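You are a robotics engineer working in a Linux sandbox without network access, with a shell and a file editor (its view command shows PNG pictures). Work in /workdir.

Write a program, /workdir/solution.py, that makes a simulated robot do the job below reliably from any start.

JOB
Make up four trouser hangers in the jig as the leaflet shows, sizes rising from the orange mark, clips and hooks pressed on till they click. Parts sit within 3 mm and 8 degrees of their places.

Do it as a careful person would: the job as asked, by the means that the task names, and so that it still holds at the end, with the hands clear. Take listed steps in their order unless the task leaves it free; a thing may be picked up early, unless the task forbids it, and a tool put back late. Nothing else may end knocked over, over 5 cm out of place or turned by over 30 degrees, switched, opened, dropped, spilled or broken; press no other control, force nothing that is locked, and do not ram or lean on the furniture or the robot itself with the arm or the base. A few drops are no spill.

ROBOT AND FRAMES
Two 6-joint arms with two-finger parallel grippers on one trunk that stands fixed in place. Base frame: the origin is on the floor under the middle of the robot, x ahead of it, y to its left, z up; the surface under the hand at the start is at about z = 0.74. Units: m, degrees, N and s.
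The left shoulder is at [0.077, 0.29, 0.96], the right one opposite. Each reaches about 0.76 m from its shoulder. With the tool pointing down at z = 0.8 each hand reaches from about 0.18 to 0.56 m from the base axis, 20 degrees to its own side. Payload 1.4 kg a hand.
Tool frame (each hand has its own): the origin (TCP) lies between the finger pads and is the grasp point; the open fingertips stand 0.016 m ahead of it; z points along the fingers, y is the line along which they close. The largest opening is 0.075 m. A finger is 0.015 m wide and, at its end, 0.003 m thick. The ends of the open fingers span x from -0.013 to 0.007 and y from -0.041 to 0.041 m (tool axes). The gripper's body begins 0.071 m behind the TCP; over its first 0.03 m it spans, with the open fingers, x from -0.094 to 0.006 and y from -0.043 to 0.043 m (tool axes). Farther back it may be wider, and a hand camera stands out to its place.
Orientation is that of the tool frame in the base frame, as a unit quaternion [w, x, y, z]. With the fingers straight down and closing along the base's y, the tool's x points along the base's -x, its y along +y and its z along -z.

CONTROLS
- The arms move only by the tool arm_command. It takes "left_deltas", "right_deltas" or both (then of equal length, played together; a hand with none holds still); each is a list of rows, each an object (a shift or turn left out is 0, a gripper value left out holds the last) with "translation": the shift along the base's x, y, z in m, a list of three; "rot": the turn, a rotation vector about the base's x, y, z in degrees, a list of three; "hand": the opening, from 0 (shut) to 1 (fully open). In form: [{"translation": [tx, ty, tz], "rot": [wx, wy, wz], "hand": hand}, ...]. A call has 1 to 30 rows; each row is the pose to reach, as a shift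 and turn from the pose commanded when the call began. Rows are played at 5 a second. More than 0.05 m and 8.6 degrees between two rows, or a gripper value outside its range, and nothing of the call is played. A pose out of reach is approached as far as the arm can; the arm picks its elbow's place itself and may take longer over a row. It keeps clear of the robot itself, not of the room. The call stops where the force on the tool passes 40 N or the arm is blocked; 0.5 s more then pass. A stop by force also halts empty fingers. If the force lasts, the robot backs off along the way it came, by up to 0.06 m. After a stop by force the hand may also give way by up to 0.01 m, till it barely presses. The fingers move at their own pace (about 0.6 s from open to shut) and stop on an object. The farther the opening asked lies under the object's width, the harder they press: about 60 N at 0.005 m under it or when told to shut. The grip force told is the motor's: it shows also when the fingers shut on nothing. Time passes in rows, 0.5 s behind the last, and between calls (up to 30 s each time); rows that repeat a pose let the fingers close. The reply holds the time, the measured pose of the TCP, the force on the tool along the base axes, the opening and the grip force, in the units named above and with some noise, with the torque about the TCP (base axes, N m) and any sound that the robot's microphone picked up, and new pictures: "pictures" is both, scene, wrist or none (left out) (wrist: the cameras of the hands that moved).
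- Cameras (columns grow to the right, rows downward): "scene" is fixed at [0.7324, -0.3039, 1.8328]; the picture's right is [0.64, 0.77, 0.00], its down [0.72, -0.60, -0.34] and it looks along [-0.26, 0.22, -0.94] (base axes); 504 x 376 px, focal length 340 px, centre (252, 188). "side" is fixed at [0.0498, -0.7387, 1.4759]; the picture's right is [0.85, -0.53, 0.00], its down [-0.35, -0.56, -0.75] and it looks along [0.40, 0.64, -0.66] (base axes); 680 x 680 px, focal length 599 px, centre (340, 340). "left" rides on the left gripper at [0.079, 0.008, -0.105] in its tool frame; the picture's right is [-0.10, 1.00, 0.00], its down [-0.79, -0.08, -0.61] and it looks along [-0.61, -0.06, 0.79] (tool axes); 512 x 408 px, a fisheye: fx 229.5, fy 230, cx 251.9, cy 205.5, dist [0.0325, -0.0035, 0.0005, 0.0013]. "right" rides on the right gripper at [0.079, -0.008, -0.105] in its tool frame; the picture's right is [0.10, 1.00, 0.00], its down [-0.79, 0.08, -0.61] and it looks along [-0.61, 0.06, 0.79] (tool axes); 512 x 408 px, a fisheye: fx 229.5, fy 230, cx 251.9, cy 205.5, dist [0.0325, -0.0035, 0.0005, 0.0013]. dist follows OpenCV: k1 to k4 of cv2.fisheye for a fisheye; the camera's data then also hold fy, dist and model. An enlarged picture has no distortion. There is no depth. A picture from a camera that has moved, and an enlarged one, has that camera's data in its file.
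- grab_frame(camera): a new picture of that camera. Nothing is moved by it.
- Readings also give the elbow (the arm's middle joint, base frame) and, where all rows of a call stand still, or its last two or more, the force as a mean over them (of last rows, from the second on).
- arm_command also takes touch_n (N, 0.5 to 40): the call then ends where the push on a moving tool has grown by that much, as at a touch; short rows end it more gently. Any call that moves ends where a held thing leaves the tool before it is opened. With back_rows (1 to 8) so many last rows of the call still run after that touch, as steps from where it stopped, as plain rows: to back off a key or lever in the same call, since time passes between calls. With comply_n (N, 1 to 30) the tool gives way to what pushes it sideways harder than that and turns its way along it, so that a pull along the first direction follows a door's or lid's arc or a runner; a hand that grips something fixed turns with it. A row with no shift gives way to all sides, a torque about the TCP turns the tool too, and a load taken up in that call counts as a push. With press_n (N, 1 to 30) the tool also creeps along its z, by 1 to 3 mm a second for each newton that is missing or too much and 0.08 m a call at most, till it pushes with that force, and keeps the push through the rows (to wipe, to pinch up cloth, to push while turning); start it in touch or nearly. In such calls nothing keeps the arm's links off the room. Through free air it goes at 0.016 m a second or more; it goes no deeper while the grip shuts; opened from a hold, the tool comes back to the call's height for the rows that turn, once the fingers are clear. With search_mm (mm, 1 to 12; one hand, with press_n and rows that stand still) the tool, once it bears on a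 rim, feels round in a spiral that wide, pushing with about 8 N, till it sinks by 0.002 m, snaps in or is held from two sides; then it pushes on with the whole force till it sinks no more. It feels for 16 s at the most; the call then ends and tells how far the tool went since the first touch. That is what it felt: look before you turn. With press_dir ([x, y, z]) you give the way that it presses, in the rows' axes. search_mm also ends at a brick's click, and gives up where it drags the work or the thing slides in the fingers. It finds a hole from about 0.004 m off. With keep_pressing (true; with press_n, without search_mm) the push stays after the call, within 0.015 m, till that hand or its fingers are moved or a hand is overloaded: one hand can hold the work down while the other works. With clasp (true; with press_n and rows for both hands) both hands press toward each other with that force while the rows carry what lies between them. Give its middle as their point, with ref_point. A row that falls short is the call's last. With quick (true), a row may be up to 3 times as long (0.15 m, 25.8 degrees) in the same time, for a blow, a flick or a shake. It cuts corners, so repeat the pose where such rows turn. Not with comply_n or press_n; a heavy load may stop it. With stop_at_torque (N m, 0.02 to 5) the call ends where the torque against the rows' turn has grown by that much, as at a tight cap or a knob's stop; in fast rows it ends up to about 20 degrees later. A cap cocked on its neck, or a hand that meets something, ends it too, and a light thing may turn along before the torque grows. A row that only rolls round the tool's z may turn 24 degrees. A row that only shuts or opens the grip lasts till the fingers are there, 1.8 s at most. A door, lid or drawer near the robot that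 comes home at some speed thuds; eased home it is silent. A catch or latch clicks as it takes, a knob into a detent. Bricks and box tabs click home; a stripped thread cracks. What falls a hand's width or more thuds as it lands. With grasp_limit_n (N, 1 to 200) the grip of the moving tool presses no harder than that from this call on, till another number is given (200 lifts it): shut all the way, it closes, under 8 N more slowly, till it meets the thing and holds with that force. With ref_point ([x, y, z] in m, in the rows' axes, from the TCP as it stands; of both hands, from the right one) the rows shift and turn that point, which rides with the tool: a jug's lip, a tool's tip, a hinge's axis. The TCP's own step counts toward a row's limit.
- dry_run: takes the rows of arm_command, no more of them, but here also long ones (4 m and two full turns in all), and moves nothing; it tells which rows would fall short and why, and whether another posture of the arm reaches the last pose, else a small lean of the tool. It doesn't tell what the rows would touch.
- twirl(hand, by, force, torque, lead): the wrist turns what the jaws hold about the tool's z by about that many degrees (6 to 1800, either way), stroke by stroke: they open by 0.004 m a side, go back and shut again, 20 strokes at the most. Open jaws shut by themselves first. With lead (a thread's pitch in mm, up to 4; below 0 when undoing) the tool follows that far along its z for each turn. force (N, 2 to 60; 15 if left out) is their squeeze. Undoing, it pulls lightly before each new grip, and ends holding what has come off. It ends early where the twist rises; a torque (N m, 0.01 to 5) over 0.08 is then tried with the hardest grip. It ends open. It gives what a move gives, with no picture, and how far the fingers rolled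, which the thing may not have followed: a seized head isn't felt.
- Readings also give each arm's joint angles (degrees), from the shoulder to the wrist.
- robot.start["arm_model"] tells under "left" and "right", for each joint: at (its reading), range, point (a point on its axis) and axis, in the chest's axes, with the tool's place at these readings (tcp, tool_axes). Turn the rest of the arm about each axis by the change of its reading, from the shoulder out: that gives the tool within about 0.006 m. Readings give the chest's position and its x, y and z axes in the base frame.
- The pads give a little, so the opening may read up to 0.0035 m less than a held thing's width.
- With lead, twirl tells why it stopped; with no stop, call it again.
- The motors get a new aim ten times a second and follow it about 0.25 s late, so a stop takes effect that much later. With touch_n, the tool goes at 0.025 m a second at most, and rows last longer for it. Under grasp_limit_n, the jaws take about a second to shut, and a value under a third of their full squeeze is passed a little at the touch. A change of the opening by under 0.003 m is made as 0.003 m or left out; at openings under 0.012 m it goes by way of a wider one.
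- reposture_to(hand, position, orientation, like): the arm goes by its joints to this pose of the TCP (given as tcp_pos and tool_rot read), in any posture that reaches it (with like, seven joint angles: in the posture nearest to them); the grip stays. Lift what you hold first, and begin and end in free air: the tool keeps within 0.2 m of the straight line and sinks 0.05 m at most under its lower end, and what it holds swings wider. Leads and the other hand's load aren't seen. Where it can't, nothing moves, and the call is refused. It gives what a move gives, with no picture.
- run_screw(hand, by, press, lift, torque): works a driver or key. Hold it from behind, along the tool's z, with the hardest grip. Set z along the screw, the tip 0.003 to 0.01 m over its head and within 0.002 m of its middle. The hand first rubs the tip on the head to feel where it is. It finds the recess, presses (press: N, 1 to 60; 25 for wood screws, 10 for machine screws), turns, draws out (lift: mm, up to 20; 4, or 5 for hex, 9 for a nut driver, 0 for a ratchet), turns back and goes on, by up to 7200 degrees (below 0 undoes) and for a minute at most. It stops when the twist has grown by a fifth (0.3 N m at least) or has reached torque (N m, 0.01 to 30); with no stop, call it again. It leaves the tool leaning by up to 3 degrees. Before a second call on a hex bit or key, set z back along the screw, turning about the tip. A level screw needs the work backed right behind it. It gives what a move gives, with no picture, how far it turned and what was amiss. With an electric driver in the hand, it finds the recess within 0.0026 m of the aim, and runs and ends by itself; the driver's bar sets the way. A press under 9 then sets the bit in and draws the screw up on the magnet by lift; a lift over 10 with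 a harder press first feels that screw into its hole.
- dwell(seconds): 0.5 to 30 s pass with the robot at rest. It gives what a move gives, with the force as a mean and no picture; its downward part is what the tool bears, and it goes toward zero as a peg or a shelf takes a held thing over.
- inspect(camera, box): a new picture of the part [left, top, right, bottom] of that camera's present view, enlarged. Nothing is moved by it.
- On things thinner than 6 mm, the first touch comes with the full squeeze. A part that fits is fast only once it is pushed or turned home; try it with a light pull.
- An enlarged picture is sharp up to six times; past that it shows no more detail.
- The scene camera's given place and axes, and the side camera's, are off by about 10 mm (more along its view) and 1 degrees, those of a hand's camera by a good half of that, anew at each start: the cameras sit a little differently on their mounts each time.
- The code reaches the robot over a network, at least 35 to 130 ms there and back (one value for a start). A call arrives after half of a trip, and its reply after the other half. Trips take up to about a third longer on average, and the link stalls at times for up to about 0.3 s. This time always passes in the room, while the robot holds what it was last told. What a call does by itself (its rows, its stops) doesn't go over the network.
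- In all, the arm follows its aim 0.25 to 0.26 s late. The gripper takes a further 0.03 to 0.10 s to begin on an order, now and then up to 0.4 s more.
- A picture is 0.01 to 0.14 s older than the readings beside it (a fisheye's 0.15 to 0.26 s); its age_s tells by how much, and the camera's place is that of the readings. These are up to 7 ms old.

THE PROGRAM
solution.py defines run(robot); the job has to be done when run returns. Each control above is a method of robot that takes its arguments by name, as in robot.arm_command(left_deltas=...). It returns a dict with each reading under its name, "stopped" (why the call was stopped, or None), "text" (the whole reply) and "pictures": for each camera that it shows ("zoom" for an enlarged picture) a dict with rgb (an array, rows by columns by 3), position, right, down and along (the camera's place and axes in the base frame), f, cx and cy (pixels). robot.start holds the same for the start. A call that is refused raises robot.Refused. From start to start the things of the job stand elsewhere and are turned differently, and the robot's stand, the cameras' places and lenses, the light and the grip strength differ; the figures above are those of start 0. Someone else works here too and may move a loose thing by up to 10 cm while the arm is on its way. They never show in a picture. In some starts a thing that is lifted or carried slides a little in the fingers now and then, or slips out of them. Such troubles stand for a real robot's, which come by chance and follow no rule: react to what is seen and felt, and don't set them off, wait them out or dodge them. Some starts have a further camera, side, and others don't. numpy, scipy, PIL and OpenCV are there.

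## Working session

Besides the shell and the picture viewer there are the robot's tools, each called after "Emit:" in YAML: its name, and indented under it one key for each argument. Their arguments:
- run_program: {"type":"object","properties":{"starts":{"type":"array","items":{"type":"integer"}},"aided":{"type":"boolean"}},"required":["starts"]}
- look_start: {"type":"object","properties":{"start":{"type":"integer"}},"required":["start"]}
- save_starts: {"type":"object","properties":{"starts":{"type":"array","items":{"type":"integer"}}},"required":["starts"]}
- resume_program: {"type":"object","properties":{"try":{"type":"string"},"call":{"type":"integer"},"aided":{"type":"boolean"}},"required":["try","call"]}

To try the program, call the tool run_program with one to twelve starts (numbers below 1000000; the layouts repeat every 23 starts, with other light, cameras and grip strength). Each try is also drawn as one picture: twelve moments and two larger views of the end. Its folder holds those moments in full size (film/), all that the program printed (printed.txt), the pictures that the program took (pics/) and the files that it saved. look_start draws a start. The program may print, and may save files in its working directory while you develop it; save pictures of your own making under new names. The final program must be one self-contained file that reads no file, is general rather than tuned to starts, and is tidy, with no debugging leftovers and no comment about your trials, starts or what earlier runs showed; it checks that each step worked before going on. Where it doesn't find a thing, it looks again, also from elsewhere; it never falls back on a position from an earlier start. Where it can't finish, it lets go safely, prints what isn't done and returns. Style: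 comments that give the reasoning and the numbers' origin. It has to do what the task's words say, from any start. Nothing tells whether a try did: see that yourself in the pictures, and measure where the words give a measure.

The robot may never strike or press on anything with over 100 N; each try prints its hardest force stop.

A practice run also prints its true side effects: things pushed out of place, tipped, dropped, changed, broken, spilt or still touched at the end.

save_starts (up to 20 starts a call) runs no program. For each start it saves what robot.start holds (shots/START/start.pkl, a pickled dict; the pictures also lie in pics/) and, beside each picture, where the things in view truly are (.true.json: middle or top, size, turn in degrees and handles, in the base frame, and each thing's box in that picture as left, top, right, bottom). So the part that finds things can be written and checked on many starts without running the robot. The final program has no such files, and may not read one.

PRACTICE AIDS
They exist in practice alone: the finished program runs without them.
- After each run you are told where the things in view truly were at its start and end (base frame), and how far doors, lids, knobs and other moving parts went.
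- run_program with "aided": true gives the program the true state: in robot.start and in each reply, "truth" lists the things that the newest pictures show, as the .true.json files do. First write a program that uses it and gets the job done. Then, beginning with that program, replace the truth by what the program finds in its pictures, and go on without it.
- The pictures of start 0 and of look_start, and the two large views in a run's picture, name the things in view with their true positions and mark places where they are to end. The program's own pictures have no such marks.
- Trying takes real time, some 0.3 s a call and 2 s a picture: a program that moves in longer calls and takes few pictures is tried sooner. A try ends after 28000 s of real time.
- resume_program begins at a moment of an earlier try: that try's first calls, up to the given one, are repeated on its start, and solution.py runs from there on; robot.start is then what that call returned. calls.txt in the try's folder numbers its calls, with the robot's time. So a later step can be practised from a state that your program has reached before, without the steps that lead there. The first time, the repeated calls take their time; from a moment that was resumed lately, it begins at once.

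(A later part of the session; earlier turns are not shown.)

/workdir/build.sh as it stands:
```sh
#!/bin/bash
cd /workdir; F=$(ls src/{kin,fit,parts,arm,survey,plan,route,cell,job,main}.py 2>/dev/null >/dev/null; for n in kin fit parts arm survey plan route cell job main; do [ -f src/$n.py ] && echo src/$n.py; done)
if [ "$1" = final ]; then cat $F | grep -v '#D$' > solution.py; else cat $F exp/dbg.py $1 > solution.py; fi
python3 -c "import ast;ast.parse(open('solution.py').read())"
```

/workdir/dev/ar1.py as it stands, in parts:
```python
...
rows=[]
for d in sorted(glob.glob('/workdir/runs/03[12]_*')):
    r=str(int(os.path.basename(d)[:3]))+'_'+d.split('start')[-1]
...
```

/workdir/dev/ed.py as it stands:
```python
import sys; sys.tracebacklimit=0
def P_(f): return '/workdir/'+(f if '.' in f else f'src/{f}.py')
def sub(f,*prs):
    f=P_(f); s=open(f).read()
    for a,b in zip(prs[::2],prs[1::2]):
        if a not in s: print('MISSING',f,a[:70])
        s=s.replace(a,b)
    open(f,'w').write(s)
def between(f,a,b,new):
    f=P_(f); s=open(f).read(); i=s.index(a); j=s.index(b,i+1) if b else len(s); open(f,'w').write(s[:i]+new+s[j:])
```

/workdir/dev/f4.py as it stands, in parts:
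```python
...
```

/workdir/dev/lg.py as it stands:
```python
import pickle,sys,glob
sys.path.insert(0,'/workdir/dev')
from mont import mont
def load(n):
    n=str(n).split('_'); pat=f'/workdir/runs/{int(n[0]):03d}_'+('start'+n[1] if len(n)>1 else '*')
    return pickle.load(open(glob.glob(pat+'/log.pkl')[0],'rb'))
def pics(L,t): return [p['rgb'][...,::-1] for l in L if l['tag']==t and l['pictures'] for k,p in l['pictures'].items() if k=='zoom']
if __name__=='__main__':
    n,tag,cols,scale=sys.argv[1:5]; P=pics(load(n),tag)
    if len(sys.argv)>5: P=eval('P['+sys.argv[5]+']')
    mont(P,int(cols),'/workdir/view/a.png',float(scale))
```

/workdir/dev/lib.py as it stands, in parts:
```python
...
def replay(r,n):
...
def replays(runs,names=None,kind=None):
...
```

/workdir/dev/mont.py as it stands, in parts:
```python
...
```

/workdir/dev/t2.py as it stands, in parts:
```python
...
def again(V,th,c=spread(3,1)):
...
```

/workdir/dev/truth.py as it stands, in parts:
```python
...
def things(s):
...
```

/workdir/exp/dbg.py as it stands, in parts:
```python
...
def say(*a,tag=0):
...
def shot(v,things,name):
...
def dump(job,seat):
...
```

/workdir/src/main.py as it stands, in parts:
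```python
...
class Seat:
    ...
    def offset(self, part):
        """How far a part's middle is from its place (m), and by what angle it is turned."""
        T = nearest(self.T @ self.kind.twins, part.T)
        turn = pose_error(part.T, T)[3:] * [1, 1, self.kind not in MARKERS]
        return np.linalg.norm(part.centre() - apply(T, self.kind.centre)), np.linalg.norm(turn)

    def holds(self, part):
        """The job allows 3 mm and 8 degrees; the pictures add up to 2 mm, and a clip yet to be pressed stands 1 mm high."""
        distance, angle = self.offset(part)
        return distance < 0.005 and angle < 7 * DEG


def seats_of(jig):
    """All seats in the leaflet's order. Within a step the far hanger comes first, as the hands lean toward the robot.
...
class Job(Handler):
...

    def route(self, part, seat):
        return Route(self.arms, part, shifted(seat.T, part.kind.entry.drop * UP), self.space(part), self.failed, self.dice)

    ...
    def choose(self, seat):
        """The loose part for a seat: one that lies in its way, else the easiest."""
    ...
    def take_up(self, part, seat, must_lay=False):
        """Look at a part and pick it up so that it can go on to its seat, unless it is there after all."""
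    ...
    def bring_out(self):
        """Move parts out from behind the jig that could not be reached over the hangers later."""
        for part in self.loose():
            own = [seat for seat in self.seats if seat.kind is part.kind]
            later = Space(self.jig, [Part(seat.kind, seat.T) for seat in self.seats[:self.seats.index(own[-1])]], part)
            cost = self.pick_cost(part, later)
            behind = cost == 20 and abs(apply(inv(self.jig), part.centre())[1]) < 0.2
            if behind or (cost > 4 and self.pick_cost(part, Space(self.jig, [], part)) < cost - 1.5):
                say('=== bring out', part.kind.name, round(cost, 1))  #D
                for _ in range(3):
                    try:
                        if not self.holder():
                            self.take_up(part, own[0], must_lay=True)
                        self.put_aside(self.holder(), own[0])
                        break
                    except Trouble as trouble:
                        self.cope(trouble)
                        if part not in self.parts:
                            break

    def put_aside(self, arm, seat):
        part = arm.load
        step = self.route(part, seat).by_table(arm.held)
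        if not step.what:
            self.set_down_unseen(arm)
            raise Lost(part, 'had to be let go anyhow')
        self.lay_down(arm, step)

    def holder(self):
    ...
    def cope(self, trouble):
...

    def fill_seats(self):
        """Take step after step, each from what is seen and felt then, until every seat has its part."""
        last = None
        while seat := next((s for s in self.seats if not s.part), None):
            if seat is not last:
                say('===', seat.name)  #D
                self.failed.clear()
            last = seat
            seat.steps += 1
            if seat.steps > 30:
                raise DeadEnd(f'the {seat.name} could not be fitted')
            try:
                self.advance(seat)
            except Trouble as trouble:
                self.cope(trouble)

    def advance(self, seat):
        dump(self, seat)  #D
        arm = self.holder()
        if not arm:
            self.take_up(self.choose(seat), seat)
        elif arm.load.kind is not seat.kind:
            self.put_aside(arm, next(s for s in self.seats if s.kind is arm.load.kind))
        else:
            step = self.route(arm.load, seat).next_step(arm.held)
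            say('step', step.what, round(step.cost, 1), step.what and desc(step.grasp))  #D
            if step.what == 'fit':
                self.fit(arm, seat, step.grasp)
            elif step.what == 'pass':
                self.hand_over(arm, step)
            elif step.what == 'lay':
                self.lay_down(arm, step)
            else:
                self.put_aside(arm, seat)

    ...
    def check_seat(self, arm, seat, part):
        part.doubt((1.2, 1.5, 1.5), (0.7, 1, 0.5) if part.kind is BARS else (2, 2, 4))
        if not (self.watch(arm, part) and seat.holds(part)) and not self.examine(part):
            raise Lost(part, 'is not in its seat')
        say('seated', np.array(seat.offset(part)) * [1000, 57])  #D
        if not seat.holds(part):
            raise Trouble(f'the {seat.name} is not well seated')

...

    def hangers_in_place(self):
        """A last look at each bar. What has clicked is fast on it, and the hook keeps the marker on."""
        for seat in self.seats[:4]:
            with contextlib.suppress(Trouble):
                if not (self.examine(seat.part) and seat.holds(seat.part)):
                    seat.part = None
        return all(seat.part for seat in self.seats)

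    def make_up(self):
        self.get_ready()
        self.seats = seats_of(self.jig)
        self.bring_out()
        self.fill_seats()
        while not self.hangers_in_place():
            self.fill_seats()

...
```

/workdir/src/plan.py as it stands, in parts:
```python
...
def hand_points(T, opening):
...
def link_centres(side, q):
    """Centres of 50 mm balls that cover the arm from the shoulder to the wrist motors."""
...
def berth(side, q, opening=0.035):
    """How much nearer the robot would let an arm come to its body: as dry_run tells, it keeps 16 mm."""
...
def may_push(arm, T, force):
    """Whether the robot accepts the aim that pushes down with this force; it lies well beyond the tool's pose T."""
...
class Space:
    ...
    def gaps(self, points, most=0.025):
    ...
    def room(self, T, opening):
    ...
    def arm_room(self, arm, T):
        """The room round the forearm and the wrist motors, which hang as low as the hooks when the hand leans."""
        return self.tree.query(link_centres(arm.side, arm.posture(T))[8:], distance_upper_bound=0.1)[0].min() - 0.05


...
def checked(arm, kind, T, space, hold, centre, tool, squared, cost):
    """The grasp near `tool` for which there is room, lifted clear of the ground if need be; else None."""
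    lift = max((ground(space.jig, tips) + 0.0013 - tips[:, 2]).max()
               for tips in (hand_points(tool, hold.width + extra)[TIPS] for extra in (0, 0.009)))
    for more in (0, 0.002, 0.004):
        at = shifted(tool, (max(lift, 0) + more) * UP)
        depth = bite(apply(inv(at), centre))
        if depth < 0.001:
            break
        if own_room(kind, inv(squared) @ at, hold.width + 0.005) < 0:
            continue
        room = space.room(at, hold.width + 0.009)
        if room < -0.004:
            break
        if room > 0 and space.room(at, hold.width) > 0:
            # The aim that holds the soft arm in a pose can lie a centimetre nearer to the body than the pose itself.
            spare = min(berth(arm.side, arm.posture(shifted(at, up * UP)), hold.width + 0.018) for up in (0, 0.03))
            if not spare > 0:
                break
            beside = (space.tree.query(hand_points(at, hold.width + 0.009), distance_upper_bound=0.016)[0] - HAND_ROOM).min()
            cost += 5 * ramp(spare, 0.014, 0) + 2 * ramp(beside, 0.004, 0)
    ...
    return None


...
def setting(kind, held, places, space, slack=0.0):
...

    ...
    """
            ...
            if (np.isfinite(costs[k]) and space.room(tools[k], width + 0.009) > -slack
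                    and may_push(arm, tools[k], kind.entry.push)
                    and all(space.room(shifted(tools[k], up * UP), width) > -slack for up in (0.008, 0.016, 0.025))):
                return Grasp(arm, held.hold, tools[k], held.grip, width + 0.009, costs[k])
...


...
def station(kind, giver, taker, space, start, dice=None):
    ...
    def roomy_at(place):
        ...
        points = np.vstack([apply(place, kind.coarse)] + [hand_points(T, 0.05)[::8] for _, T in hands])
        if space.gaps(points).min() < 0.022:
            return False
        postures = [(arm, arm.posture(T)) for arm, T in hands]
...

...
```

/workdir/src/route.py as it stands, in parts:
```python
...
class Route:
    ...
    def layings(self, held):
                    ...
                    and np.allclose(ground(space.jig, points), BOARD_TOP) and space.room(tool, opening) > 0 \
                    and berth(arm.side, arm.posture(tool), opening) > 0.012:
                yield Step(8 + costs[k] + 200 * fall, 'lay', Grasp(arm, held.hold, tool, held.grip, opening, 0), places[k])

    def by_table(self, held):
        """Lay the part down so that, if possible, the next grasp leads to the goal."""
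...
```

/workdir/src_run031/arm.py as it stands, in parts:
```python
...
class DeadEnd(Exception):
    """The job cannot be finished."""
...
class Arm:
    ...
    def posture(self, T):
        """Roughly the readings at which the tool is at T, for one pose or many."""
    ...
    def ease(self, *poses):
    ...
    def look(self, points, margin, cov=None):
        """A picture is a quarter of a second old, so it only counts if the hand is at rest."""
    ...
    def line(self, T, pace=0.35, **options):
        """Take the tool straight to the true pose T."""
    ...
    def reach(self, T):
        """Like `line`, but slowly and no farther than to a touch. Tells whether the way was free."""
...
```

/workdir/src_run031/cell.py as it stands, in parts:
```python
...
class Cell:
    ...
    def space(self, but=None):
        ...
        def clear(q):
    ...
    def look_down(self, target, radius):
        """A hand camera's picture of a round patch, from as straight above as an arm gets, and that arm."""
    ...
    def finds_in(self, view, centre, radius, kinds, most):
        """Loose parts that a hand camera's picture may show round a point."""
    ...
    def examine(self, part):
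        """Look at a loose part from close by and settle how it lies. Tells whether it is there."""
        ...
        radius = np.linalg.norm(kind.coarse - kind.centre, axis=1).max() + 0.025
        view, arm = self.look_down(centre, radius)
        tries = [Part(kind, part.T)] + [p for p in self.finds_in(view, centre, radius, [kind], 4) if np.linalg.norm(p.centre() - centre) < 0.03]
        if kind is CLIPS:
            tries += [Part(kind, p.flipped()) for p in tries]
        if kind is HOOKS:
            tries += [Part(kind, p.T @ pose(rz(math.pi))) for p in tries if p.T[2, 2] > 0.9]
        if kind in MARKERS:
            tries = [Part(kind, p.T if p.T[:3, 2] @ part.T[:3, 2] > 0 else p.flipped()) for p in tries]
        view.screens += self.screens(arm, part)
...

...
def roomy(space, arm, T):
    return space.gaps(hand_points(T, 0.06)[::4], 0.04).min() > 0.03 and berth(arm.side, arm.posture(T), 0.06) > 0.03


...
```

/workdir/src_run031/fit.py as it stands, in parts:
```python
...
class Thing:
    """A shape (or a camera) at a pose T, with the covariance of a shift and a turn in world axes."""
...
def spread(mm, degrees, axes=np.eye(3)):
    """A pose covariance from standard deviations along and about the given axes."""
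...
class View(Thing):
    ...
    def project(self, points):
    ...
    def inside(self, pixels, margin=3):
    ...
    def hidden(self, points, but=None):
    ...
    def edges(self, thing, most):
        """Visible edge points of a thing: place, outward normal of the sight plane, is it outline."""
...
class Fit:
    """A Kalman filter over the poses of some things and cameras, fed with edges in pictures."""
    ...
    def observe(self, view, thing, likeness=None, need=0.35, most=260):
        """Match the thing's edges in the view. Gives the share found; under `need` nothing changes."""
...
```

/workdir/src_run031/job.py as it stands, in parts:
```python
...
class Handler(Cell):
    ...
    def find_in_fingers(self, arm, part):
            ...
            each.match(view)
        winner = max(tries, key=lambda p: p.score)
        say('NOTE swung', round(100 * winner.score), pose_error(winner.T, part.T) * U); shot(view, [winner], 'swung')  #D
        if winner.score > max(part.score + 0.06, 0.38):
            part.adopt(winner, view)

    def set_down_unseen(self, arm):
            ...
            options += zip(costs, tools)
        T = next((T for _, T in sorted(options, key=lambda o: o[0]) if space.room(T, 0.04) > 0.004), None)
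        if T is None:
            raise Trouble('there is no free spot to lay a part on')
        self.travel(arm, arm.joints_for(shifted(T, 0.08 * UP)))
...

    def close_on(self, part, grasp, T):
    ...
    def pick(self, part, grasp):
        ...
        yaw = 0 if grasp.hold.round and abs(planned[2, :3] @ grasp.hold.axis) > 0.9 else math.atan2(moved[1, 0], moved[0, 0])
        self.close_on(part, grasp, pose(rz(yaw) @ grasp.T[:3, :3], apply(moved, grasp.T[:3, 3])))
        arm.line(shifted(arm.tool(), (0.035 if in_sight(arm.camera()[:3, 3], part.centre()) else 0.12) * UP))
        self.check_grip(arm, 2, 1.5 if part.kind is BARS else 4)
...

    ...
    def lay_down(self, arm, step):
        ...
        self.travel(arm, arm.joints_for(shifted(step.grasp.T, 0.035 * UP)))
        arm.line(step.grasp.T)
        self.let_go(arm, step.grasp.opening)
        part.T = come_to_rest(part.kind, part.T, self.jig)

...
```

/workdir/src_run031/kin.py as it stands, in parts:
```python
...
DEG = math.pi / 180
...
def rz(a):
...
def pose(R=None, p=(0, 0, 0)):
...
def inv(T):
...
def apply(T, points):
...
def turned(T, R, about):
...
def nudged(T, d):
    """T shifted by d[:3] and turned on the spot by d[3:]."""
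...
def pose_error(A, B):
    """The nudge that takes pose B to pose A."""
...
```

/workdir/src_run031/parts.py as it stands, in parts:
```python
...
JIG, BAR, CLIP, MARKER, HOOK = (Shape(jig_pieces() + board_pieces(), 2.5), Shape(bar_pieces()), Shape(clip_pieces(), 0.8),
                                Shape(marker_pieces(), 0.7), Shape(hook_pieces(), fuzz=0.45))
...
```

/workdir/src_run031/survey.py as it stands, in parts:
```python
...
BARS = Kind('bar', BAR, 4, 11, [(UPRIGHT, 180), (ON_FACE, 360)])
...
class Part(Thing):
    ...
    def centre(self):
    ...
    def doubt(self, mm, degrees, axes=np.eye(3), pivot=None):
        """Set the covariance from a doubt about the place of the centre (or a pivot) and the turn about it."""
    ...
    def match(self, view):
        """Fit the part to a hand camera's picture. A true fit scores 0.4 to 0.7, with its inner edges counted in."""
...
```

```bash
cd /workdir; python3 - <<'E'
exec(open('/workdir/dev/ed.py').read())
sub('plan',
"""        return self.tree.query(link_centres(arm.side, arm.posture(T))[8:], distance_upper_bound=0.1)[0].min() - 0.05
""","""        balls = link_centres(arm.side, np.nan_to_num(arm.posture(T)))[8:]
        return self.tree.query(balls, distance_upper_bound=0.09)[0].min() - 0.05
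""",
"            if not spare > 0:\n","            if not spare > 0 or space.arm_room(arm, at) < 0:\n",
"""                    and may_push(arm, tools[k], kind.entry.push)
""","""                    and may_push(arm, tools[k], kind.entry.push) and space.arm_room(arm, tools[k]) > -slack
""",
"        if space.gaps(points).min() < 0.022:\n","        if space.gaps(points).min() < 0.022 or min(space.arm_room(*hand) for hand in hands) < 0.02:\n")
sub('route',
"                    and berth(arm.side, arm.posture(tool), opening) > 0.012:",
"                    and berth(arm.side, arm.posture(tool), opening) > 0.012 and space.arm_room(arm, tool) > 0.005:")
sub('cell',
"    return space.gaps(hand_points(T, 0.06)[::4], 0.04).min() > 0.03 and berth(arm.side, arm.posture(T), 0.06) > 0.03\n",
"    return (space.gaps(hand_points(T, 0.06)[::4], 0.04).min() > 0.03 and space.arm_room(arm, T) > 0.02\n            and berth(arm.side, arm.posture(T), 0.06) > 0.03)\n")
sub('job',
"""        T = next((T for _, T in sorted(options, key=lambda o: o[0]) if space.room(T, 0.04) > 0.004), None)
        if T is None:
            raise""","""        for _, T in sorted(options, key=lambda o: o[0]):
            if space.room(T, 0.04) > 0.004 and space.arm_room(arm, T) > 0.005:
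                break
        else:
            raise""",
"""        self.close_on(part, grasp, pose(rz(yaw) @ grasp.T[:3, :3], apply(moved, grasp.T[:3, 3])))
""","""        change = pose_error(pose(rz(yaw) @ grasp.T[:3, :3], apply(moved, grasp.T[:3, 3])), grasp.T)
        # At the end of its reach the hand follows the part only as far as it can.
        share = next((share for share in (1, 0.7, 0.35) if arm.ease(nudged(grasp.T, share * change)) > -1), 0)
        self.close_on(part, grasp, nudged(grasp.T, share * change))
""",
"        arm.line(step.grasp.T)\n","        arm.reach(step.grasp.T)\n")
sub('main',
"""        distance, angle = self.offset(part)
        return distance < 0.005 and angle < 7 * DEG
""","""        distance, turn = self.offset(part)
        # The slots let a bar turn by 0.2 degrees. One that shows more has an end out of its slot.
        return distance < 0.005 and np.linalg.norm(turn) < 7 * DEG and (self.kind is not BARS or abs(turn[2]) < 0.8 * DEG)
""",
"and by what angle it is turned.","and how it is turned.",
"apply(T, self.kind.centre)), np.linalg.norm(turn)","apply(T, self.kind.centre)), turn",
"np.array(seat.offset(part)) * [1000, 57])","round(1000 * seat.offset(part)[0], 1), seat.offset(part)[1] / DEG)")
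between('main','    def fill_seats(self):','        else:\n            step = self.route(arm.load','''    def fill_seats(self):
        """Take step after step, each from what is seen and felt then, until every seat has its part."""
        last, setbacks = None, 0
        while seat := next((s for s in self.seats if not s.part), None):
            if seat is not last:
                say('===', seat.name)  #D
                self.failed.clear()
            last = seat
            seat.steps += 1
            if seat.steps > 40:
                raise DeadEnd(f'the {seat.name} could not be fitted')
            try:
                self.advance(seat, setbacks > 3)
                setbacks = 0
            except Trouble as trouble:
                self.cope(trouble)
                setbacks += 1

    def advance(self, seat, afresh):
        """One step. After setbacks in a row something is not as thought, so the part and its bar are seen `afresh`."""
        dump(self, seat)  #D
        arm = self.holder()
        if afresh and (arm or seat.bar):
            say('NOTE afresh')  #D
            if arm:
                self.put_aside(arm)
            if seat.bar:
                self.check_bar(seat.bar)
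        elif not arm:
            self.take_up(self.choose(seat), seat)
        elif arm.load.kind is not seat.kind:
            self.put_aside(arm)
''')
sub('main',"self.put_aside(arm, seat)","self.put_aside(arm)",
"self.put_aside(self.holder(), own[0])","self.put_aside(self.holder())",
"self.put_aside(arm, next(s for s in self.seats if s.kind is arm.load.kind))","self.put_aside(arm)",
"""    def put_aside(self, arm, seat):
        part = arm.load
        step = self.route(part, seat).by_table(arm.held)
""","""    def put_aside(self, arm):
        part = arm.load
        step = self.route(part, self.next_seat(part.kind)).by_table(arm.held)
""",
"""    def route(self, part, seat):""","""    def next_seat(self, kind):
        return min((seat for seat in self.seats if seat.kind is kind), key=lambda seat: bool(seat.part))

    def route(self, part, seat):""")
between('main','    def hangers_in_place(self):','    def make_up(self):','''    def check_bar(self, seat):
        """A bar that is no longer in its slots has to be fitted again. That is not decided on one look."""
        for _ in range(2):
            if self.examine(seat.part) and seat.holds(seat.part):
                say('bar ok', round(1000 * seat.offset(seat.part)[0], 1), seat.offset(seat.part)[1] / DEG)  #D
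                seat.part.T = seat.T
                return
            say('NOTE bar off', round(1000 * seat.offset(seat.part)[0], 1), seat.offset(seat.part)[1] / DEG)  #D
        seat.part = None

    def hangers_in_place(self):
        """A last look at each bar. What has clicked is fast on it, and the hook keeps the marker on."""
        for seat in self.seats[:4]:
            with contextlib.suppress(Trouble):
                self.check_bar(seat)
        return all(seat.part for seat in self.seats)

''')
E
cd dev; cat > ex3.py <<'E'
from lib import *
import lib
lib.say=lambda *a,**k:0
# final looks at the bars: effect of fitting the jig first
for d in sorted(glob.glob('/workdir/runs/03[12]_*')):
    r=str(int(os.path.basename(d)[:3]))+'_'+d.split('start')[-1]
    vs=[v for v in replays([r],['exam'],'bar')]
    for v in vs:
        J=[s for s in v.screens if s.shape is JIG][0].T; bar=v.things[0]
        if np.abs(apply(inv(J),bar.centre())[:2]).max()>.12: continue
        seat=min(seats_of(J)[:4],key=lambda s:s.offset(bar)[0])
        o0=seat.offset(bar); T0=v.T.copy(); out=''
        for mode in (0,1):
            v.T=T0; v.cov=spread(2,.4); sc=v.screens
            v.screens=[s for s in sc if s.shape is not JIG and (mode or not isinstance(s,Part))]
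            q=Fit(v).observe(v,Thing(JIG,J),need=.3,most=600); v.screens=sc
            p=Part(BARS,seat.T); p.doubt((2,2,1.5),(2,2,1)); p.match(v); o=seat.offset(p)
            out+=' | q%.2f %.1f %s s%.2f'%(q,o[0]*1000,np.round(o[1]/DEG,1),p.score)
        print(v.id,seat.name,'%.1f'%(o0[0]*1000),np.round(o0[1]/DEG,1),out)
E
python3 ex3.py
```

```text
31_109:186 bar 4 2.7 [ 0.2 -0.5 -0.1]  | q0.53 0.5 [-0.6 -0.5 -0.1] s0.74 | q0.56 0.5 [ 0.3 -0.5  0.1] s0.73
31_109:187 bar 3 1.4 [-0.  -0.2  0.2]  | q0.52 0.7 [ 0.1 -0.2  0. ] s0.73 | q0.61 0.6 [ 0.1 -0.3  0. ] s0.74
31_109:188 bar 2 2.4 [-0.7 -1.   0.2]  | q0.56 0.7 [ 0.7 -0.9  0. ] s0.77 | q0.62 0.8 [ 0.2 -0.8  0. ] s0.77
31_109:189 bar 1 0.7 [ 0.4 -0.5 -0. ]  | q0.57 0.6 [ 0.8 -0.5  0.2] s0.71 | q0.61 0.6 [ 0.8 -0.5  0.2] s0.71
31_110:182 bar 4 0.7 [ 0.5 -0.2  0.1]  | q0.52 0.9 [ 0.1 -0.2 -0.1] s0.71 | q0.56 1.0 [ 0.3 -0.2 -0. ] s0.71
31_110:183 bar 3 1.1 [-0.2  0.3 -0.2]  | q0.53 0.7 [ 0.2  0.1 -0.1] s0.75 | q0.60 0.7 [ 0.2  0.1 -0.1] s0.75
31_110:184 bar 2 3.0 [-0.3 -0.3  0. ]  | q0.56 0.7 [-0.6 -0.5 -0.1] s0.79 | q0.60 0.8 [-0.6 -0.6 -0.1] s0.79
31_110:185 bar 1 1.2 [ 0.6 -1.5 -0. ]  | q0.59 0.8 [-0.1 -1.6 -0. ] s0.62 | q0.62 0.9 [-0.1 -1.4 -0. ] s0.64
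31_111:185 bar 4 2.5 [-0.3 -1.3 -0.1]  | q0.59 1.4 [-1.1 -1.4 -0. ] s0.64 | q0.64 1.4 [-1.3 -1.3 -0. ] s0.64
31_111:186 bar 3 1.2 [0.  0.6 0.2]  | q0.53 1.0 [ 0.6  0.8 -0.1] s0.79 | q0.57 1.2 [ 0.8  0.8 -0.1] s0.78
31_111:187 bar 2 1.5 [-0.7  0.  -0. ]  | q0.62 0.7 [-0.7  0.   0. ] s0.78 | q0.70 0.7 [-0.8  0.  -0. ] s0.78
31_111:188 bar 1 1.8 [ 0.7 -0.4  0.2]  | q0.68 0.7 [ 0.3 -0.4  0.1] s0.80 | q0.70 1.2 [-0.3 -0.4  0.1] s0.78
31_113:199 bar 4 2.2 [ 0.1 -1.6 -0.2]  | q0.63 1.4 [-1.3 -1.7 -0.1] s0.59 | q0.66 1.4 [-1.3 -1.6 -0.1] s0.59
31_113:200 bar 3 0.2 [-0.3 -0.2 -0. ]  | q0.58 0.9 [ 0.4 -0.4  0.2] s0.75 | q0.65 0.6 [ 0.1 -0.3  0.1] s0.75
31_113:201 bar 2 2.6 [-0.7 -0.6 -0.3]  | q0.55 0.7 [-0.8 -0.3 -0.1] s0.72 | q0.60 0.8 [-0.8 -0.4 -0.1] s0.73
31_113:202 bar 1 1.5 [-0.7  0.4  0.1]  | q0.66 1.1 [-1.   0.4  0. ] s0.78 | q0.69 1.1 [-1.   0.4  0.1] s0.78
31_114:192 bar 4 1.4 [-0.5 -0.1 -0.1]  | q0.57 0.5 [ 0.2 -0.2  0.1] s0.73 | q0.60 0.6 [ 0.2 -0.2  0.1] s0.74
31_114:193 bar 3 2.6 [ 1.1 -1.  -0. ]  | q0.52 0.9 [ 0.9 -1.   0. ] s0.65 | q0.59 0.9 [ 0.9 -1.1  0. ] s0.65
31_114:194 bar 2 2.0 [ 0.5 -0.1 -0.1]  | q0.58 0.7 [ 0.  -0.1 -0. ] s0.70 | q0.64 0.6 [ 0.2 -0.   0. ] s0.71
31_114:195 bar 1 4.1 [ 0.2 -0.7  0.1]  | q0.61 1.1 [-0.6 -0.2  0. ] s0.82 | q0.62 1.1 [-0.6 -0.2  0. ] s0.82
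31_117:238 bar 4 1.3 [-0.8 -0.5  0.1]  | q0.58 0.5 [-0.4 -0.8 -0. ] s0.72 | q0.62 0.4 [-0.5 -0.7 -0.1] s0.72
31_117:239 bar 3 2.4 [ 0.5 -0.5  0.5]  | q0.53 0.7 [-0.  -0.4  0. ] s0.74 | q0.59 0.7 [-0.1 -0.4  0.1] s0.74
31_117:240 bar 2 3.7 [-1.  -0.5  0.1]  | q0.52 1.2 [-0.7 -0.4 -0.1] s0.73 | q0.59 1.1 [-0.6 -0.4 -0.1] s0.73
31_117:241 bar 1 1.5 [-0.5 -1.9  0.1]  | q0.56 1.1 [-0.4 -1.7  0.2] s0.61 | q0.61 1.1 [-0.5 -1.7  0.2] s0.63
31_118:221 bar 4 0.7 [ 0.3 -1.7 -0.1]  | q0.65 0.7 [ 0.3 -1.9  0. ] s0.64 | q0.68 0.6 [ 0.7 -1.8  0. ] s0.65
31_118:222 bar 3 1.2 [-0.3 -0.3 -0.2]  | q0.59 0.7 [ 0.  -0.5  0. ] s0.75 | q0.65 0.7 [-0.  -0.5  0. ] s0.75
31_118:223 bar 2 2.7 [-0.6 -0.2  0. ]  | q0.57 0.3 [-0.5 -0.3  0. ] s0.85 | q0.65 0.3 [-0.5 -0.3  0. ] s0.86
31_118:224 bar 1 1.1 [ 0.  -0.3 -0.1]  | q0.60 1.0 [ 0.  -0.1  0. ] s0.83 | q0.63 1.0 [ 0.1 -0.1  0. ] s0.82
31_120:160 bar 1 6.8 [-1.1  0.4  2.9]  | q0.69 5.7 [-0.9  0.6  2.9] s0.78 | q0.72 5.7 [-0.9  0.6  2.9] s0.78
31_120:213 bar 4 1.7 [-0.4 -0.3  0. ]  | q0.51 0.6 [ 0.1 -0.2 -0.2] s0.74 | q0.56 0.9 [-0.2 -0.2 -0.1] s0.73
31_120:214 bar 3 1.3 [-0.7 -1.2  0.2]  | q0.55 0.5 [-0.9 -1.1  0. ] s0.78 | q0.61 0.5 [-0.9 -1.2  0. ] s0.78
31_120:215 bar 2 0.8 [-0.9 -1.7 -0.1]  | q0.57 0.2 [-0.7 -1.5 -0. ] s0.61 | q0.63 0.4 [-0.2 -1.6  0. ] s0.60
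31_120:216 bar 1 2.2 [-0.5  0.2  0. ]  | q0.72 1.5 [-1.1  0.3  0. ] s0.80 | q0.74 1.5 [-1.1  0.3  0. ] s0.80
31_122:195 bar 4 1.9 [-0.2  0.  -0.1]  | q0.51 0.8 [-0.7  0.  -0.2] s0.71 | q0.54 0.8 [-0.7  0.  -0.2] s0.71
31_122:196 bar 3 2.7 [-0.1 -0.1  0.1]  | q0.53 1.2 [-0.6  0.  -0.1] s0.73 | q0.59 1.3 [-0.8  0.1 -0.2] s0.73
31_122:197 bar 2 1.4 [0.4 0.  0.2]  | q0.54 0.5 [-0.4  0.2 -0.1] s0.69 | q0.60 0.5 [-0.2  0.1 -0.1] s0.69
31_122:198 bar 1 2.5 [-1.1  1.5 -0.2]  | q0.56 2.0 [-1.7  1.4  0.1] s0.74 | q0.61 2.0 [-1.6  1.5  0. ] s0.74
31_123:200 bar 4 1.5 [-0.3 -0.  -0.2]  | q0.54 0.6 [0.2 0.  0. ] s0.67 | q0.55 0.6 [0.3 0.1 0. ] s0.69
31_123:201 bar 3 1.3 [ 0.  -0.3  0.2]  | q0.53 1.1 [-0.4 -0.2 -0.1] s0.74 | q0.60 1.1 [-0.4 -0.2 -0.1] s0.74
31_123:202 bar 2 1.7 [-0.7 -1.8  0.1]  | q0.51 0.9 [ 0.3 -1.1  0.1] s0.62 | q0.59 1.0 [ 0.4 -1.3  0.1] s0.60
31_123:203 bar 1 0.3 [0.5 4.2 0.1]  | q0.56 0.5 [ 0.6  4.3 -0.1] s0.76 | q0.60 0.4 [ 0.5  4.3 -0.1] s0.77
31_130:189 bar 4 1.3 [-0.3 -0.6 -0.1]  | q0.56 0.6 [-0.6 -0.5 -0.3] s0.73 | q0.61 0.7 [-0.6 -0.5 -0.3] s0.73
31_130:190 bar 3 1.1 [-0.4 -0.1 -0.2]  | q0.55 0.5 [ 0.6 -0.2  0.1] s0.67 | q0.62 0.5 [ 0.7 -0.2  0.1] s0.67
31_130:191 bar 2 2.2 [ 0.5 -0.3  0.2]  | q0.60 0.6 [-0.5 -0.3 -0.1] s0.74 | q0.67 0.6 [-0.4 -0.3 -0. ] s0.74
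31_130:192 bar 1 0.8 [-1.2 -0.9 -0.4]  | q0.60 0.7 [-1.4 -0.8 -0.3] s0.61 | q0.66 0.7 [-1.5 -0.8 -0.3] s0.62
32_116:66 bar 4 1.2 [-0.8 -0.5 -0.2]  | q0.58 0.8 [-0.  -0.6 -0. ] s0.74 | q0.63 1.2 [-0.7 -0.5 -0.3] s0.75
32_116:67 bar 3 4.6 [-0.8 -0.1  1.1]  | q0.61 3.3 [-0.2 -0.   1.5] s0.66 | q0.67 3.3 [-0.2 -0.   1.5] s0.66
32_116:68 bar 2 1.0 [-0.7 -0.5 -0.1]  | q0.61 1.4 [-0.9 -0.2 -0.1] s0.70 | q0.67 1.4 [-1.1 -0.2 -0.1] s0.70
32_116:69 bar 1 1.2 [-1.4  0.4 -0.3]  | q0.62 1.4 [-0.6  0.4 -0.1] s0.77 | q0.67 1.4 [-0.6  0.4 -0.1] s0.77
```

```bash
cd /workdir; python3 - <<'E'
exec(open('/workdir/dev/ed.py').read())
sub('main',
"""        # The slots let a bar turn by 0.2 degrees. One that shows more has an end out of its slot.
        return distance < 0.005 and np.linalg.norm(turn) < 7 * DEG and (self.kind is not BARS or abs(turn[2]) < 0.8 * DEG)
""","""        # The slots let a bar turn by 0.2 degrees and shift by 1 mm: one that shows much more has an end out.
        if self.kind is BARS and (distance > 0.004 or abs(turn[2]) > 0.8 * DEG):
            return False
        return distance < 0.005 and np.linalg.norm(turn) < 7 * DEG
""")
sub('cell',
"""        view, arm = self.look_down(centre, radius)
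        tries = [Part(kind, part.T)] + [p for p in self.finds_in(view, centre, radius, [kind], 4) if np.linalg.norm(p.centre() - centre) < 0.03]
""","""        view, arm = self.look_down(centre, radius)
        if kind is BARS and np.linalg.norm(centre - self.jig[:3, 3]) < 0.12:
            # What counts here is its place in the jig, which the same picture shows.
            view.cov = spread(2, 0.4)
            Fit(view).observe(view, Thing(JIG, self.jig), most=600)
        finds = self.finds_in(view, centre, radius, [kind], 4)
        tries = [Part(kind, part.T)] + [p for p in finds if np.linalg.norm(p.centre() - centre) < 0.03]
""")
E
cd dev; cat > sw1.py <<'E'
from lib import *
import lib
lib.say=lambda *a,**k:0
for d in sorted(glob.glob('/workdir/runs/029_*')+glob.glob('/workdir/runs/03[012]_*')):
    r=str(int(os.path.basename(d)[:3]))+'_'+d.split('start')[-1]
    for v in replays([r],['swung']):
        n=int(v.id.split(':')[1]); u=replay(r,n-1); w=v.things[0]; nom=u.things[0]
        def info(view,p):
            q=Part(p.kind,p.T); q.doubt(.5,1); q.match(view)
            pts=apply(p.T,p.kind.coarse[::3])
            return q.score,(view.hidden(pts)|~view.inside(view.project(pts))).mean(),len(view.edges(q,5000)[0])
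        a=info(u,nom); b=info(v,nom); c=info(v,w); e=pose_error(w.T,nom.T)
        print('%-11s %-6s nom %.2f / %.2f h%.2f n%d | win %.2f h%.2f n%d | %3.0f deg %2.0f mm'%(v.id,w.kind.name[:6],a[0],*b,*c,np.linalg.norm(e[3:])/DEG,1000*np.linalg.norm(w.centre()-nom.centre())))
E
python3 sw1.py
```

```text
29_102:26   bar    nom 0.26 / 0.31 h0.06 n844 | win 0.34 h0.07 n760 |  33 deg 15 mm
29_104:23   bar    nom 0.39 / 0.39 h0.05 n862 | win 0.44 h0.06 n764 |  36 deg 11 mm
29_104:27   bar    nom 0.34 / 0.37 h0.05 n770 | win 0.38 h0.06 n849 |   7 deg  4 mm
29_104:29   bar    nom 0.25 / 0.26 h0.08 n764 | win 0.54 h0.04 n866 |  33 deg  6 mm
29_104:32   bar    nom 0.36 / 0.37 h0.04 n865 | win 0.38 h0.05 n865 |   1 deg  0 mm
29_104:49   bar    nom 0.36 / 0.34 h0.01 n902 | win 0.33 h0.01 n901 |   0 deg  0 mm
29_104:123  clip   nom 0.39 / 0.37 h0.00 n397 | win 0.49 h0.08 n211 |  48 deg 17 mm
29_104:128  clip   nom 0.37 / 0.41 h0.06 n239 | win 0.54 h0.00 n397 |  46 deg 16 mm
29_107:65   clip   nom 0.34 / 0.34 h0.03 n526 | win 0.47 h0.10 n431 |   6 deg  6 mm
29_107:68   clip   nom 0.36 / 0.38 h0.00 n552 | win 0.35 h0.01 n427 |   1 deg  1 mm
29_96:36    bar    nom 0.37 / 0.39 h0.19 n555 | win 0.47 h0.38 n562 | 108 deg 47 mm
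29_96:107   clip   nom 0.34 / 0.32 h0.03 n489 | win 0.52 h0.02 n538 |   8 deg  2 mm
30_101:5    clip   nom 0.00 / 0.00 h0.00 n487 | win 0.00 h0.00 n552 |  72 deg  8 mm
31_117:21   clip   nom 0.33 / 0.28 h0.01 n234 | win 0.41 h0.00 n363 |  14 deg  7 mm
31_118:83   clip   nom 0.34 / 0.32 h0.01 n382 | win 0.45 h0.12 n191 |  72 deg 22 mm
31_118:116  clip   nom 0.34 / 0.35 h0.08 n173 | win 0.58 h0.00 n379 |  72 deg 20 mm
31_120:68   clip   nom 0.36 / 0.35 h0.04 n581 | win 0.33 h0.01 n220 |  33 deg 14 mm
31_120:71   clip   nom 0.27 / 0.26 h0.10 n220 | win 0.39 h0.08 n513 |  30 deg 12 mm
31_122:171  hook   nom 0.04 / 0.04 h0.04 n364 | win 0.48 h0.04 n377 |  31 deg 17 mm
31_122:185  hook   nom 0.31 / 0.27 h0.00 n157 | win 0.62 h0.37 n143 | 124 deg 77 mm
31_123:96   clip   nom 0.32 / 0.34 h0.03 n363 | win 0.34 h0.03 n371 |   1 deg  1 mm
```

```bash
cd /workdir; python3 - <<'E'
exec(open('/workdir/dev/ed.py').read())
sub('job',
"""        winner = max(tries, key=lambda p: p.score)
        say('NOTE swung', round(100 * winner.score), pose_error(winner.T, part.T) * U); shot(view, [winner], 'swung')  #D
        if winner.score > max(part.score + 0.06, 0.38):
""","""
        def worth(each):
            # Among so many tries some fit other edges by chance, most easily where little of the part would show.
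            swing = np.linalg.norm(pose_error(each.T, part.T)[3:]) / DEG
            return each.score - 0.002 * swing - 0.3 * view.hidden(apply(each.T, part.kind.coarse[::3])).mean()

        winner = max(tries, key=worth)
        say('NOTE swung', round(100 * winner.score), round(100 * worth(winner)), pose_error(winner.T, part.T) * U); shot(view, [winner], 'swung')  #D
        if winner.score > 0.38 and worth(winner) > part.score + 0.04:
""")
E
./build.sh; python3 dev/names.py; cd dev; time python3 f4.py "[.53]"; sed -n 1,40p p3.py
```

```text
UNDEFINED STATE in resumed
unused: ['LOOP_R', 'resumed']
unused attrs: ['prior'] []
twice: {'run'}
0.530 -0.135 L0 R8 pass8.8 pass8.3 pass16.7 -105 l-29 t0 t10
0.530 -0.085 L0 R6 pass11.4 pass12.1 pass15.9 5 y74 l49 t0 t12
0.530 -0.035 L1 R5 pass11.1 pass13.7 pass15.9 44 y0 l55 t0 5 y74 l49 t0 t11
0.530 0.015 L4 R3 pass11.3 pass12.1 pass15.6  y-75 l55 t0 5 y74 l55 t0 t13
0.530 0.065 L6 R0 pass10.6 pass12.1 pass14.5  y-75 l49 t0 t7
0.530 0.115 L8 R0 pass8.7 pass9.1 pass13.4 y104 l-29 t0 t7
0.530 0.165 L9 R0 pass8.3 pass10.6 pass13.4 y104 l-29 t0 t15
__name__='x'; exec(open('/workdir/dev/p1.py').read())
dice=np.random.default_rng(0)
for s in eval(sys.argv[1]):
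    J,P=layout(s); o=''; t0=time.time(); job=Job(R_); job.jig,job.parts,job.seats=J,P,seats_of(J)
    for p in P:
        own=[x for x in job.seats if x.kind is p.kind]
        cost=job.pick_cost(p,Space(J,[Part(x.kind,x.T) for x in job.seats[:job.seats.index(own[-1])]],p))
        if cost>4 and(cost==20 or job.pick_cost(p,Space(J,[],p))<cost-1.5):
            r=job.route(p,own[0]); st=r.first_grasp(p.T,must_lay=True); o+=' out:'+p.kind.name[:2]+'%.0f'%st.cost+'W'*(st.what is not None and st.grasp.hold.cost>9)
            if st.what: p.T=come_to_rest(p.kind,r.by_table(st.grasp).place,J)
    for n,seat in enumerate(job.seats):
        o+=' |'*(n%4==0); C=[p for p in job.loose() if p.kind is seat.kind]
        if not C: o+=' none'; continue
        p=min(C,key=lambda p:job.pick_cost(p,job.space(p))); o+=' '
        for k in range(3):
            r=job.route(p,seat); st=r.first_grasp(p.T)
            if not st.what: o+='FAIL'; break
            o+=st.grasp.arm.side[0].upper()+{'fit':'','pass':'p','lay':'~'}[st.what]+'%.0f'%st.cost+'W'*(st.what is not None and st.grasp.hold.cost>9)
            if st.what!='lay': break
            p.T=come_to_rest(p.kind,r.by_table(st.grasp).place,J)
        p.T=seat.T; seat.part=p
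    print(s,o,'t',round(time.time()-t0),flush=True)
real	1m19.949s
user	1m15.689s
sys	0m0.186s
```

```bash
cd /workdir/dev; nproc; (timeout 560 python3 p3.py "range(0,23,2)" > /tmp/p3a.txt 2>&1 &) ; timeout 560 python3 p3.py "range(1,23,2)" > /tmp/p3b.txt 2>&1; sleep 5; cat /tmp/p3a.txt /tmp/p3b.txt | cut -c1-170
```

```text
2
0  | L5 L1 L0 L0 | Rp6 Rp5 Rp4 Rp4 | Lp5 Lp4 Rp6 Rp11 | R4 R1 R0 R1 | L12 Lp8 Lp6 Rp18 t 31
2  out:ba22 out:cl20 | Rp4 L1 L0 L0 | Rp6 Rp6 Rp4 Rp4 | Rp8 Rp8 Rp5 Rp7 | R4 L1 R0 R0 | Lp13 L5 Lp9 Lp11 t 129
4  | L2 L0 L0 Lp3 | Rp8 Rp4 Rp8 Rp4 | Rp8 Rp8 Rp6 Rp7 | R1 R0 R0 R0 | Lp7 Lp7 Lp6 Lp8 t 36
6  | L1 L0 L0 L3 | Rp4 Rp4 Rp4 Rp3 | Rp7 Rp7 Rp7 Rp11 | R0 R0 L0 R1 | Lp7 Lp7 Rp7 Lp12 t 43
8  | L0 L0 L0 L0 | Rp4 Rp4 Rp5 Rp3 | Rp7 Rp7 Rp6 Rp3 | R3 R1 R1 R~12R0 | Lp9 Lp7 Lp8 Lp10 t 50
10  out:ho13 | L1 L0 L0 L0 | Rp5 Rp4 Rp4 Rp3 | Rp7 Rp5 Rp5 Lp5 | R1 R0 L0 L1 | Lp10 Lp7 Lp9 Lp7 t 67
12  | L0 L0 L0 L5 | Rp4 Rp6 Rp3 Rp4 | Rp5 Rp5 Rp4 Rp5 | R3 R1 L0 R0 | Lp8 Lp7 Lp7 Lp7 t 32
14  | L1 L0 L0 L0 | Rp4 Rp4 Rp5 Rp5 | Lp6 Rp5 Rp6 Rp7 | R1 R0 R0 R0 | Lp10 Lp9 Lp9 Lp7 t 32
16  out:cl16 | L0 L0 L0 Lp7 | Lp6 Rp3 Rp4 Rp3 | Rp6 Rp4 Lp4 Rp5 | R0 R0 R0 R0 | Lp7 Lp7 Lp7 Lp9 t 40
18  | L1 L0 L0 Lp3 | Rp9 Rp5 Rp4 Rp4 | Rp7 Rp6 Rp4 Rp7 | R1 R0 R0 R0 | Lp10 Lp7 Lp7 Lp9 t 37
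1  out:ba16 out:hoinf | Rp4 L0 L0 L0 | Rp4 Rp7 Rp4 Rp3 | Rp6 Rp9 Rp5 Rp7 | R12 L1 L0 R0 | Lp9 Lp10 Lp15 Lp15 t 74
3  | L0 L0 L0 L0 | Rp3 Rp3 Rp4 Rp7 | Rp6 Rp8 Rp4 Rp8 | L1 R0 L0 L0 | Lp7 Lp8 Lp7 Lp11 t 69
5  out:cl12 out:cl17 | L0 L0 L0 L2 | Rp4 Rp3 Rp4 Rp8 | Rp7 Rp8 Rp5 Rp6 | R0 none R0 none | Lp7 L2 Lp7 Lp8 t 68
7  out:cl12 | R0 L0 L0 L0 | Rp4 Rp4 Rp5 Rp4 | Rp8 Rp9 Rp6 Rp8 | R4 R0 R0 R0 | Lp7 Lp7 Lp7 Lp13 t 55
9  out:cl14 out:cl21 | L0 L0 L0 L0 | Rp3 Rp4 Rp3 Rp5 | Rp5 Rp4 Rp6 Rp11 | L1 R7 R0 R0 | Lp6 Lp7 Lp7 Lp9 t 46
11  | L0 L0 L0 L0 | Rp4 Rp3 Rp3 Rp3 | Rp5 Rp5 Lp6 Rp7 | R0 R0 R2 R0 | Lp9 Lp9 Lp8 Lp11 t 41
13  | L3 L1 L0 Lp3 | Rp6 Rp4 Rp4 Rp3 | Rp9 Rp8 Rp8 Rp8 | R4 R1 R0 R0 | Lp13 Lp10 Lp9 Lp12 t 45
15  | L3 R1 L0 Lp3 | Rp6 Rp5 Rp6 Lp4 | Lp5 Lp7 Rp8 Rp7 | R~12R0 R0 R0 R0 | Rp8 L2 Lp7 Lp9 t 41
17  out:cl14 | L1 L0 L0 L0 | Rp4 Rp6 Rp3 Rp3 | Rp7 Rp5 Lp3 Rp5 | L1 R0 R0 R0 | Rp10 Lp8 Lp8 Lp7 t 34
19  | L0 L0 L0 Lp10 | Rp5 Rp4 Rp3 Rp5 | Lp5 Rp5 Rp5 Rp6 | R0 R0 R0 R0 | Lp7 Lp8 Lp8 Lp8 t 54
```

```bash
cd /workdir; for f in kin fit parts arm survey plan route cell job main; do grep -v '#D$' src/$f.py | awk -v f=$f 'length>120{n++} length>130{m++} END{print f,n+0,m+0}'; done; sed -n 1,40p src/kin.py; sed -n 140,174p src/survey.py
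```

```text
kin 0 0
fit 2 0
parts 3 0
arm 4 0
survey 6 0
plan 15 1
route 8 4
cell 12 5
job 6 2
main 7 2
"""Makes up four trouser hangers in the jig, in the leaflet's order: bars, left clips, right clips, size markers, hooks.

The arms' readings are some millimetres and degrees off, while a hook's pin has half a millimetre of play. So the
program knows the shapes of the jig, the parts and its own fingers, and fits their edges to pictures: first to
calibrate each arm against the jig, then to see each part where it lies, in the fingers and in its seat.
A small planner chooses the grasps. A part that lies the wrong way goes from hand to hand, or is laid down anew.

Lengths are in metres and angles in radians, unless a name or a comment says mm or degrees. Poses are 4 x 4 matrices.
"""
import contextlib
import itertools
import math
import time

import cv2
import numpy as np
from scipy.linalg import block_diag
from scipy.spatial import ConvexHull, cKDTree
from scipy.spatial.distance import cdist
from scipy.spatial.transform import Rotation

# ---------------------------------------------------------------- poses
DEG = math.pi / 180
X, Y, Z = np.eye(3)
UP = Z
DOWN = np.diag([-1.0, 1, -1])  # the tool's axes with the fingers straight down


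def unit(v):
    return np.asarray(v) / (np.linalg.norm(v) + 1e-12)


def rot(v):
    return cv2.Rodrigues(np.asarray(v, float))[0]


def rx(a):
    c, s = math.cos(a), math.sin(a)
    return np.array([[1, 0, 0], [0, c, -s], [0, s, c]])

            shrink = 1 - key[1] * 0.006 / (eye[2] - BOARD_TOP)
            warp = np.c_[shrink * np.eye(2), (1 - shrink) * top.centre / 2 + pad]
            lifted[key] = cv2.warpAffine((layers[layer] * 100).astype(np.int16), warp, (columns + 2 * pad, rows + 2 * pad))
        r, c = pad + round(point[0] / step), pad + round(point[1] / step)
        return lifted[key][r:r + rows, c:c + columns]

    best, which, poses = np.zeros(gate.shape, np.float32), np.zeros(gate.shape, int), []
    for R, span in kind.rests:
        T, points, angles, inner = stencil(kind.shape, R)
        for yaw in np.arange(0, span * DEG, 0.004 / np.linalg.norm(points[:, :2], axis=1).max()):
            turn = rz(yaw)
            edges = sum(window(round((a + yaw) * 12 / math.pi) % 12, p) for a, p in zip(angles, points @ turn.T))
            score = edges.astype(np.float32) * sum(window(12, p) for p in inner @ turn.T) / (1e4 * len(points) * len(inner))
            which[score > best] = len(poses)
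            best = np.maximum(best, score)
            poses.append(pose(turn) @ T)
    peaks = np.argwhere((best == cv2.dilate(best, np.ones((7, 7)))) & (best > 0.1))
    peaks = sorted(map(tuple, peaks), key=lambda p: -best[p])[:most]
    axes = top.T[:3, :3] @ [[0, 1, 0], [1, 0, 0], [0, 0, -1]]
    return [(best[r, c], pose(axes, top.ground[2 * r, 2 * c]) @ poses[which[r, c]]) for r, c in peaks]


class Kind:
    def __init__(self, name, shape, count, centre, rests):
        self.name, self.shape, self.count, self.rests = name, shape, count, rests
        self.centre, self.stands = np.array([0, 0, centre / 1000]), []


UPRIGHT, ON_FACE, ON_BACK, ON_SIDE = np.eye(3), ry(90 * DEG), ry(-90 * DEG), rx(90 * DEG)
BARS = Kind('bar', BAR, 4, 11, [(UPRIGHT, 180), (ON_FACE, 360)])
CLIPS = Kind('clip', CLIP, 8, 29, [(ON_FACE, 360), (ON_SIDE, 360)])
MARKERS = [Kind(f'{colour} marker', MARKER, 1, 8, [(UPRIGHT, 1), (ON_FACE, 180), (ry(35 * DEG), 360)])
           for colour in ('yellow', 'green', 'blue', 'red')]
HOOKS = Kind('hook', HOOK, 4, 38, [(ON_FACE, 360), (ON_BACK, 360)])
KINDS = [BARS, CLIPS, *MARKERS, HOOKS]
```

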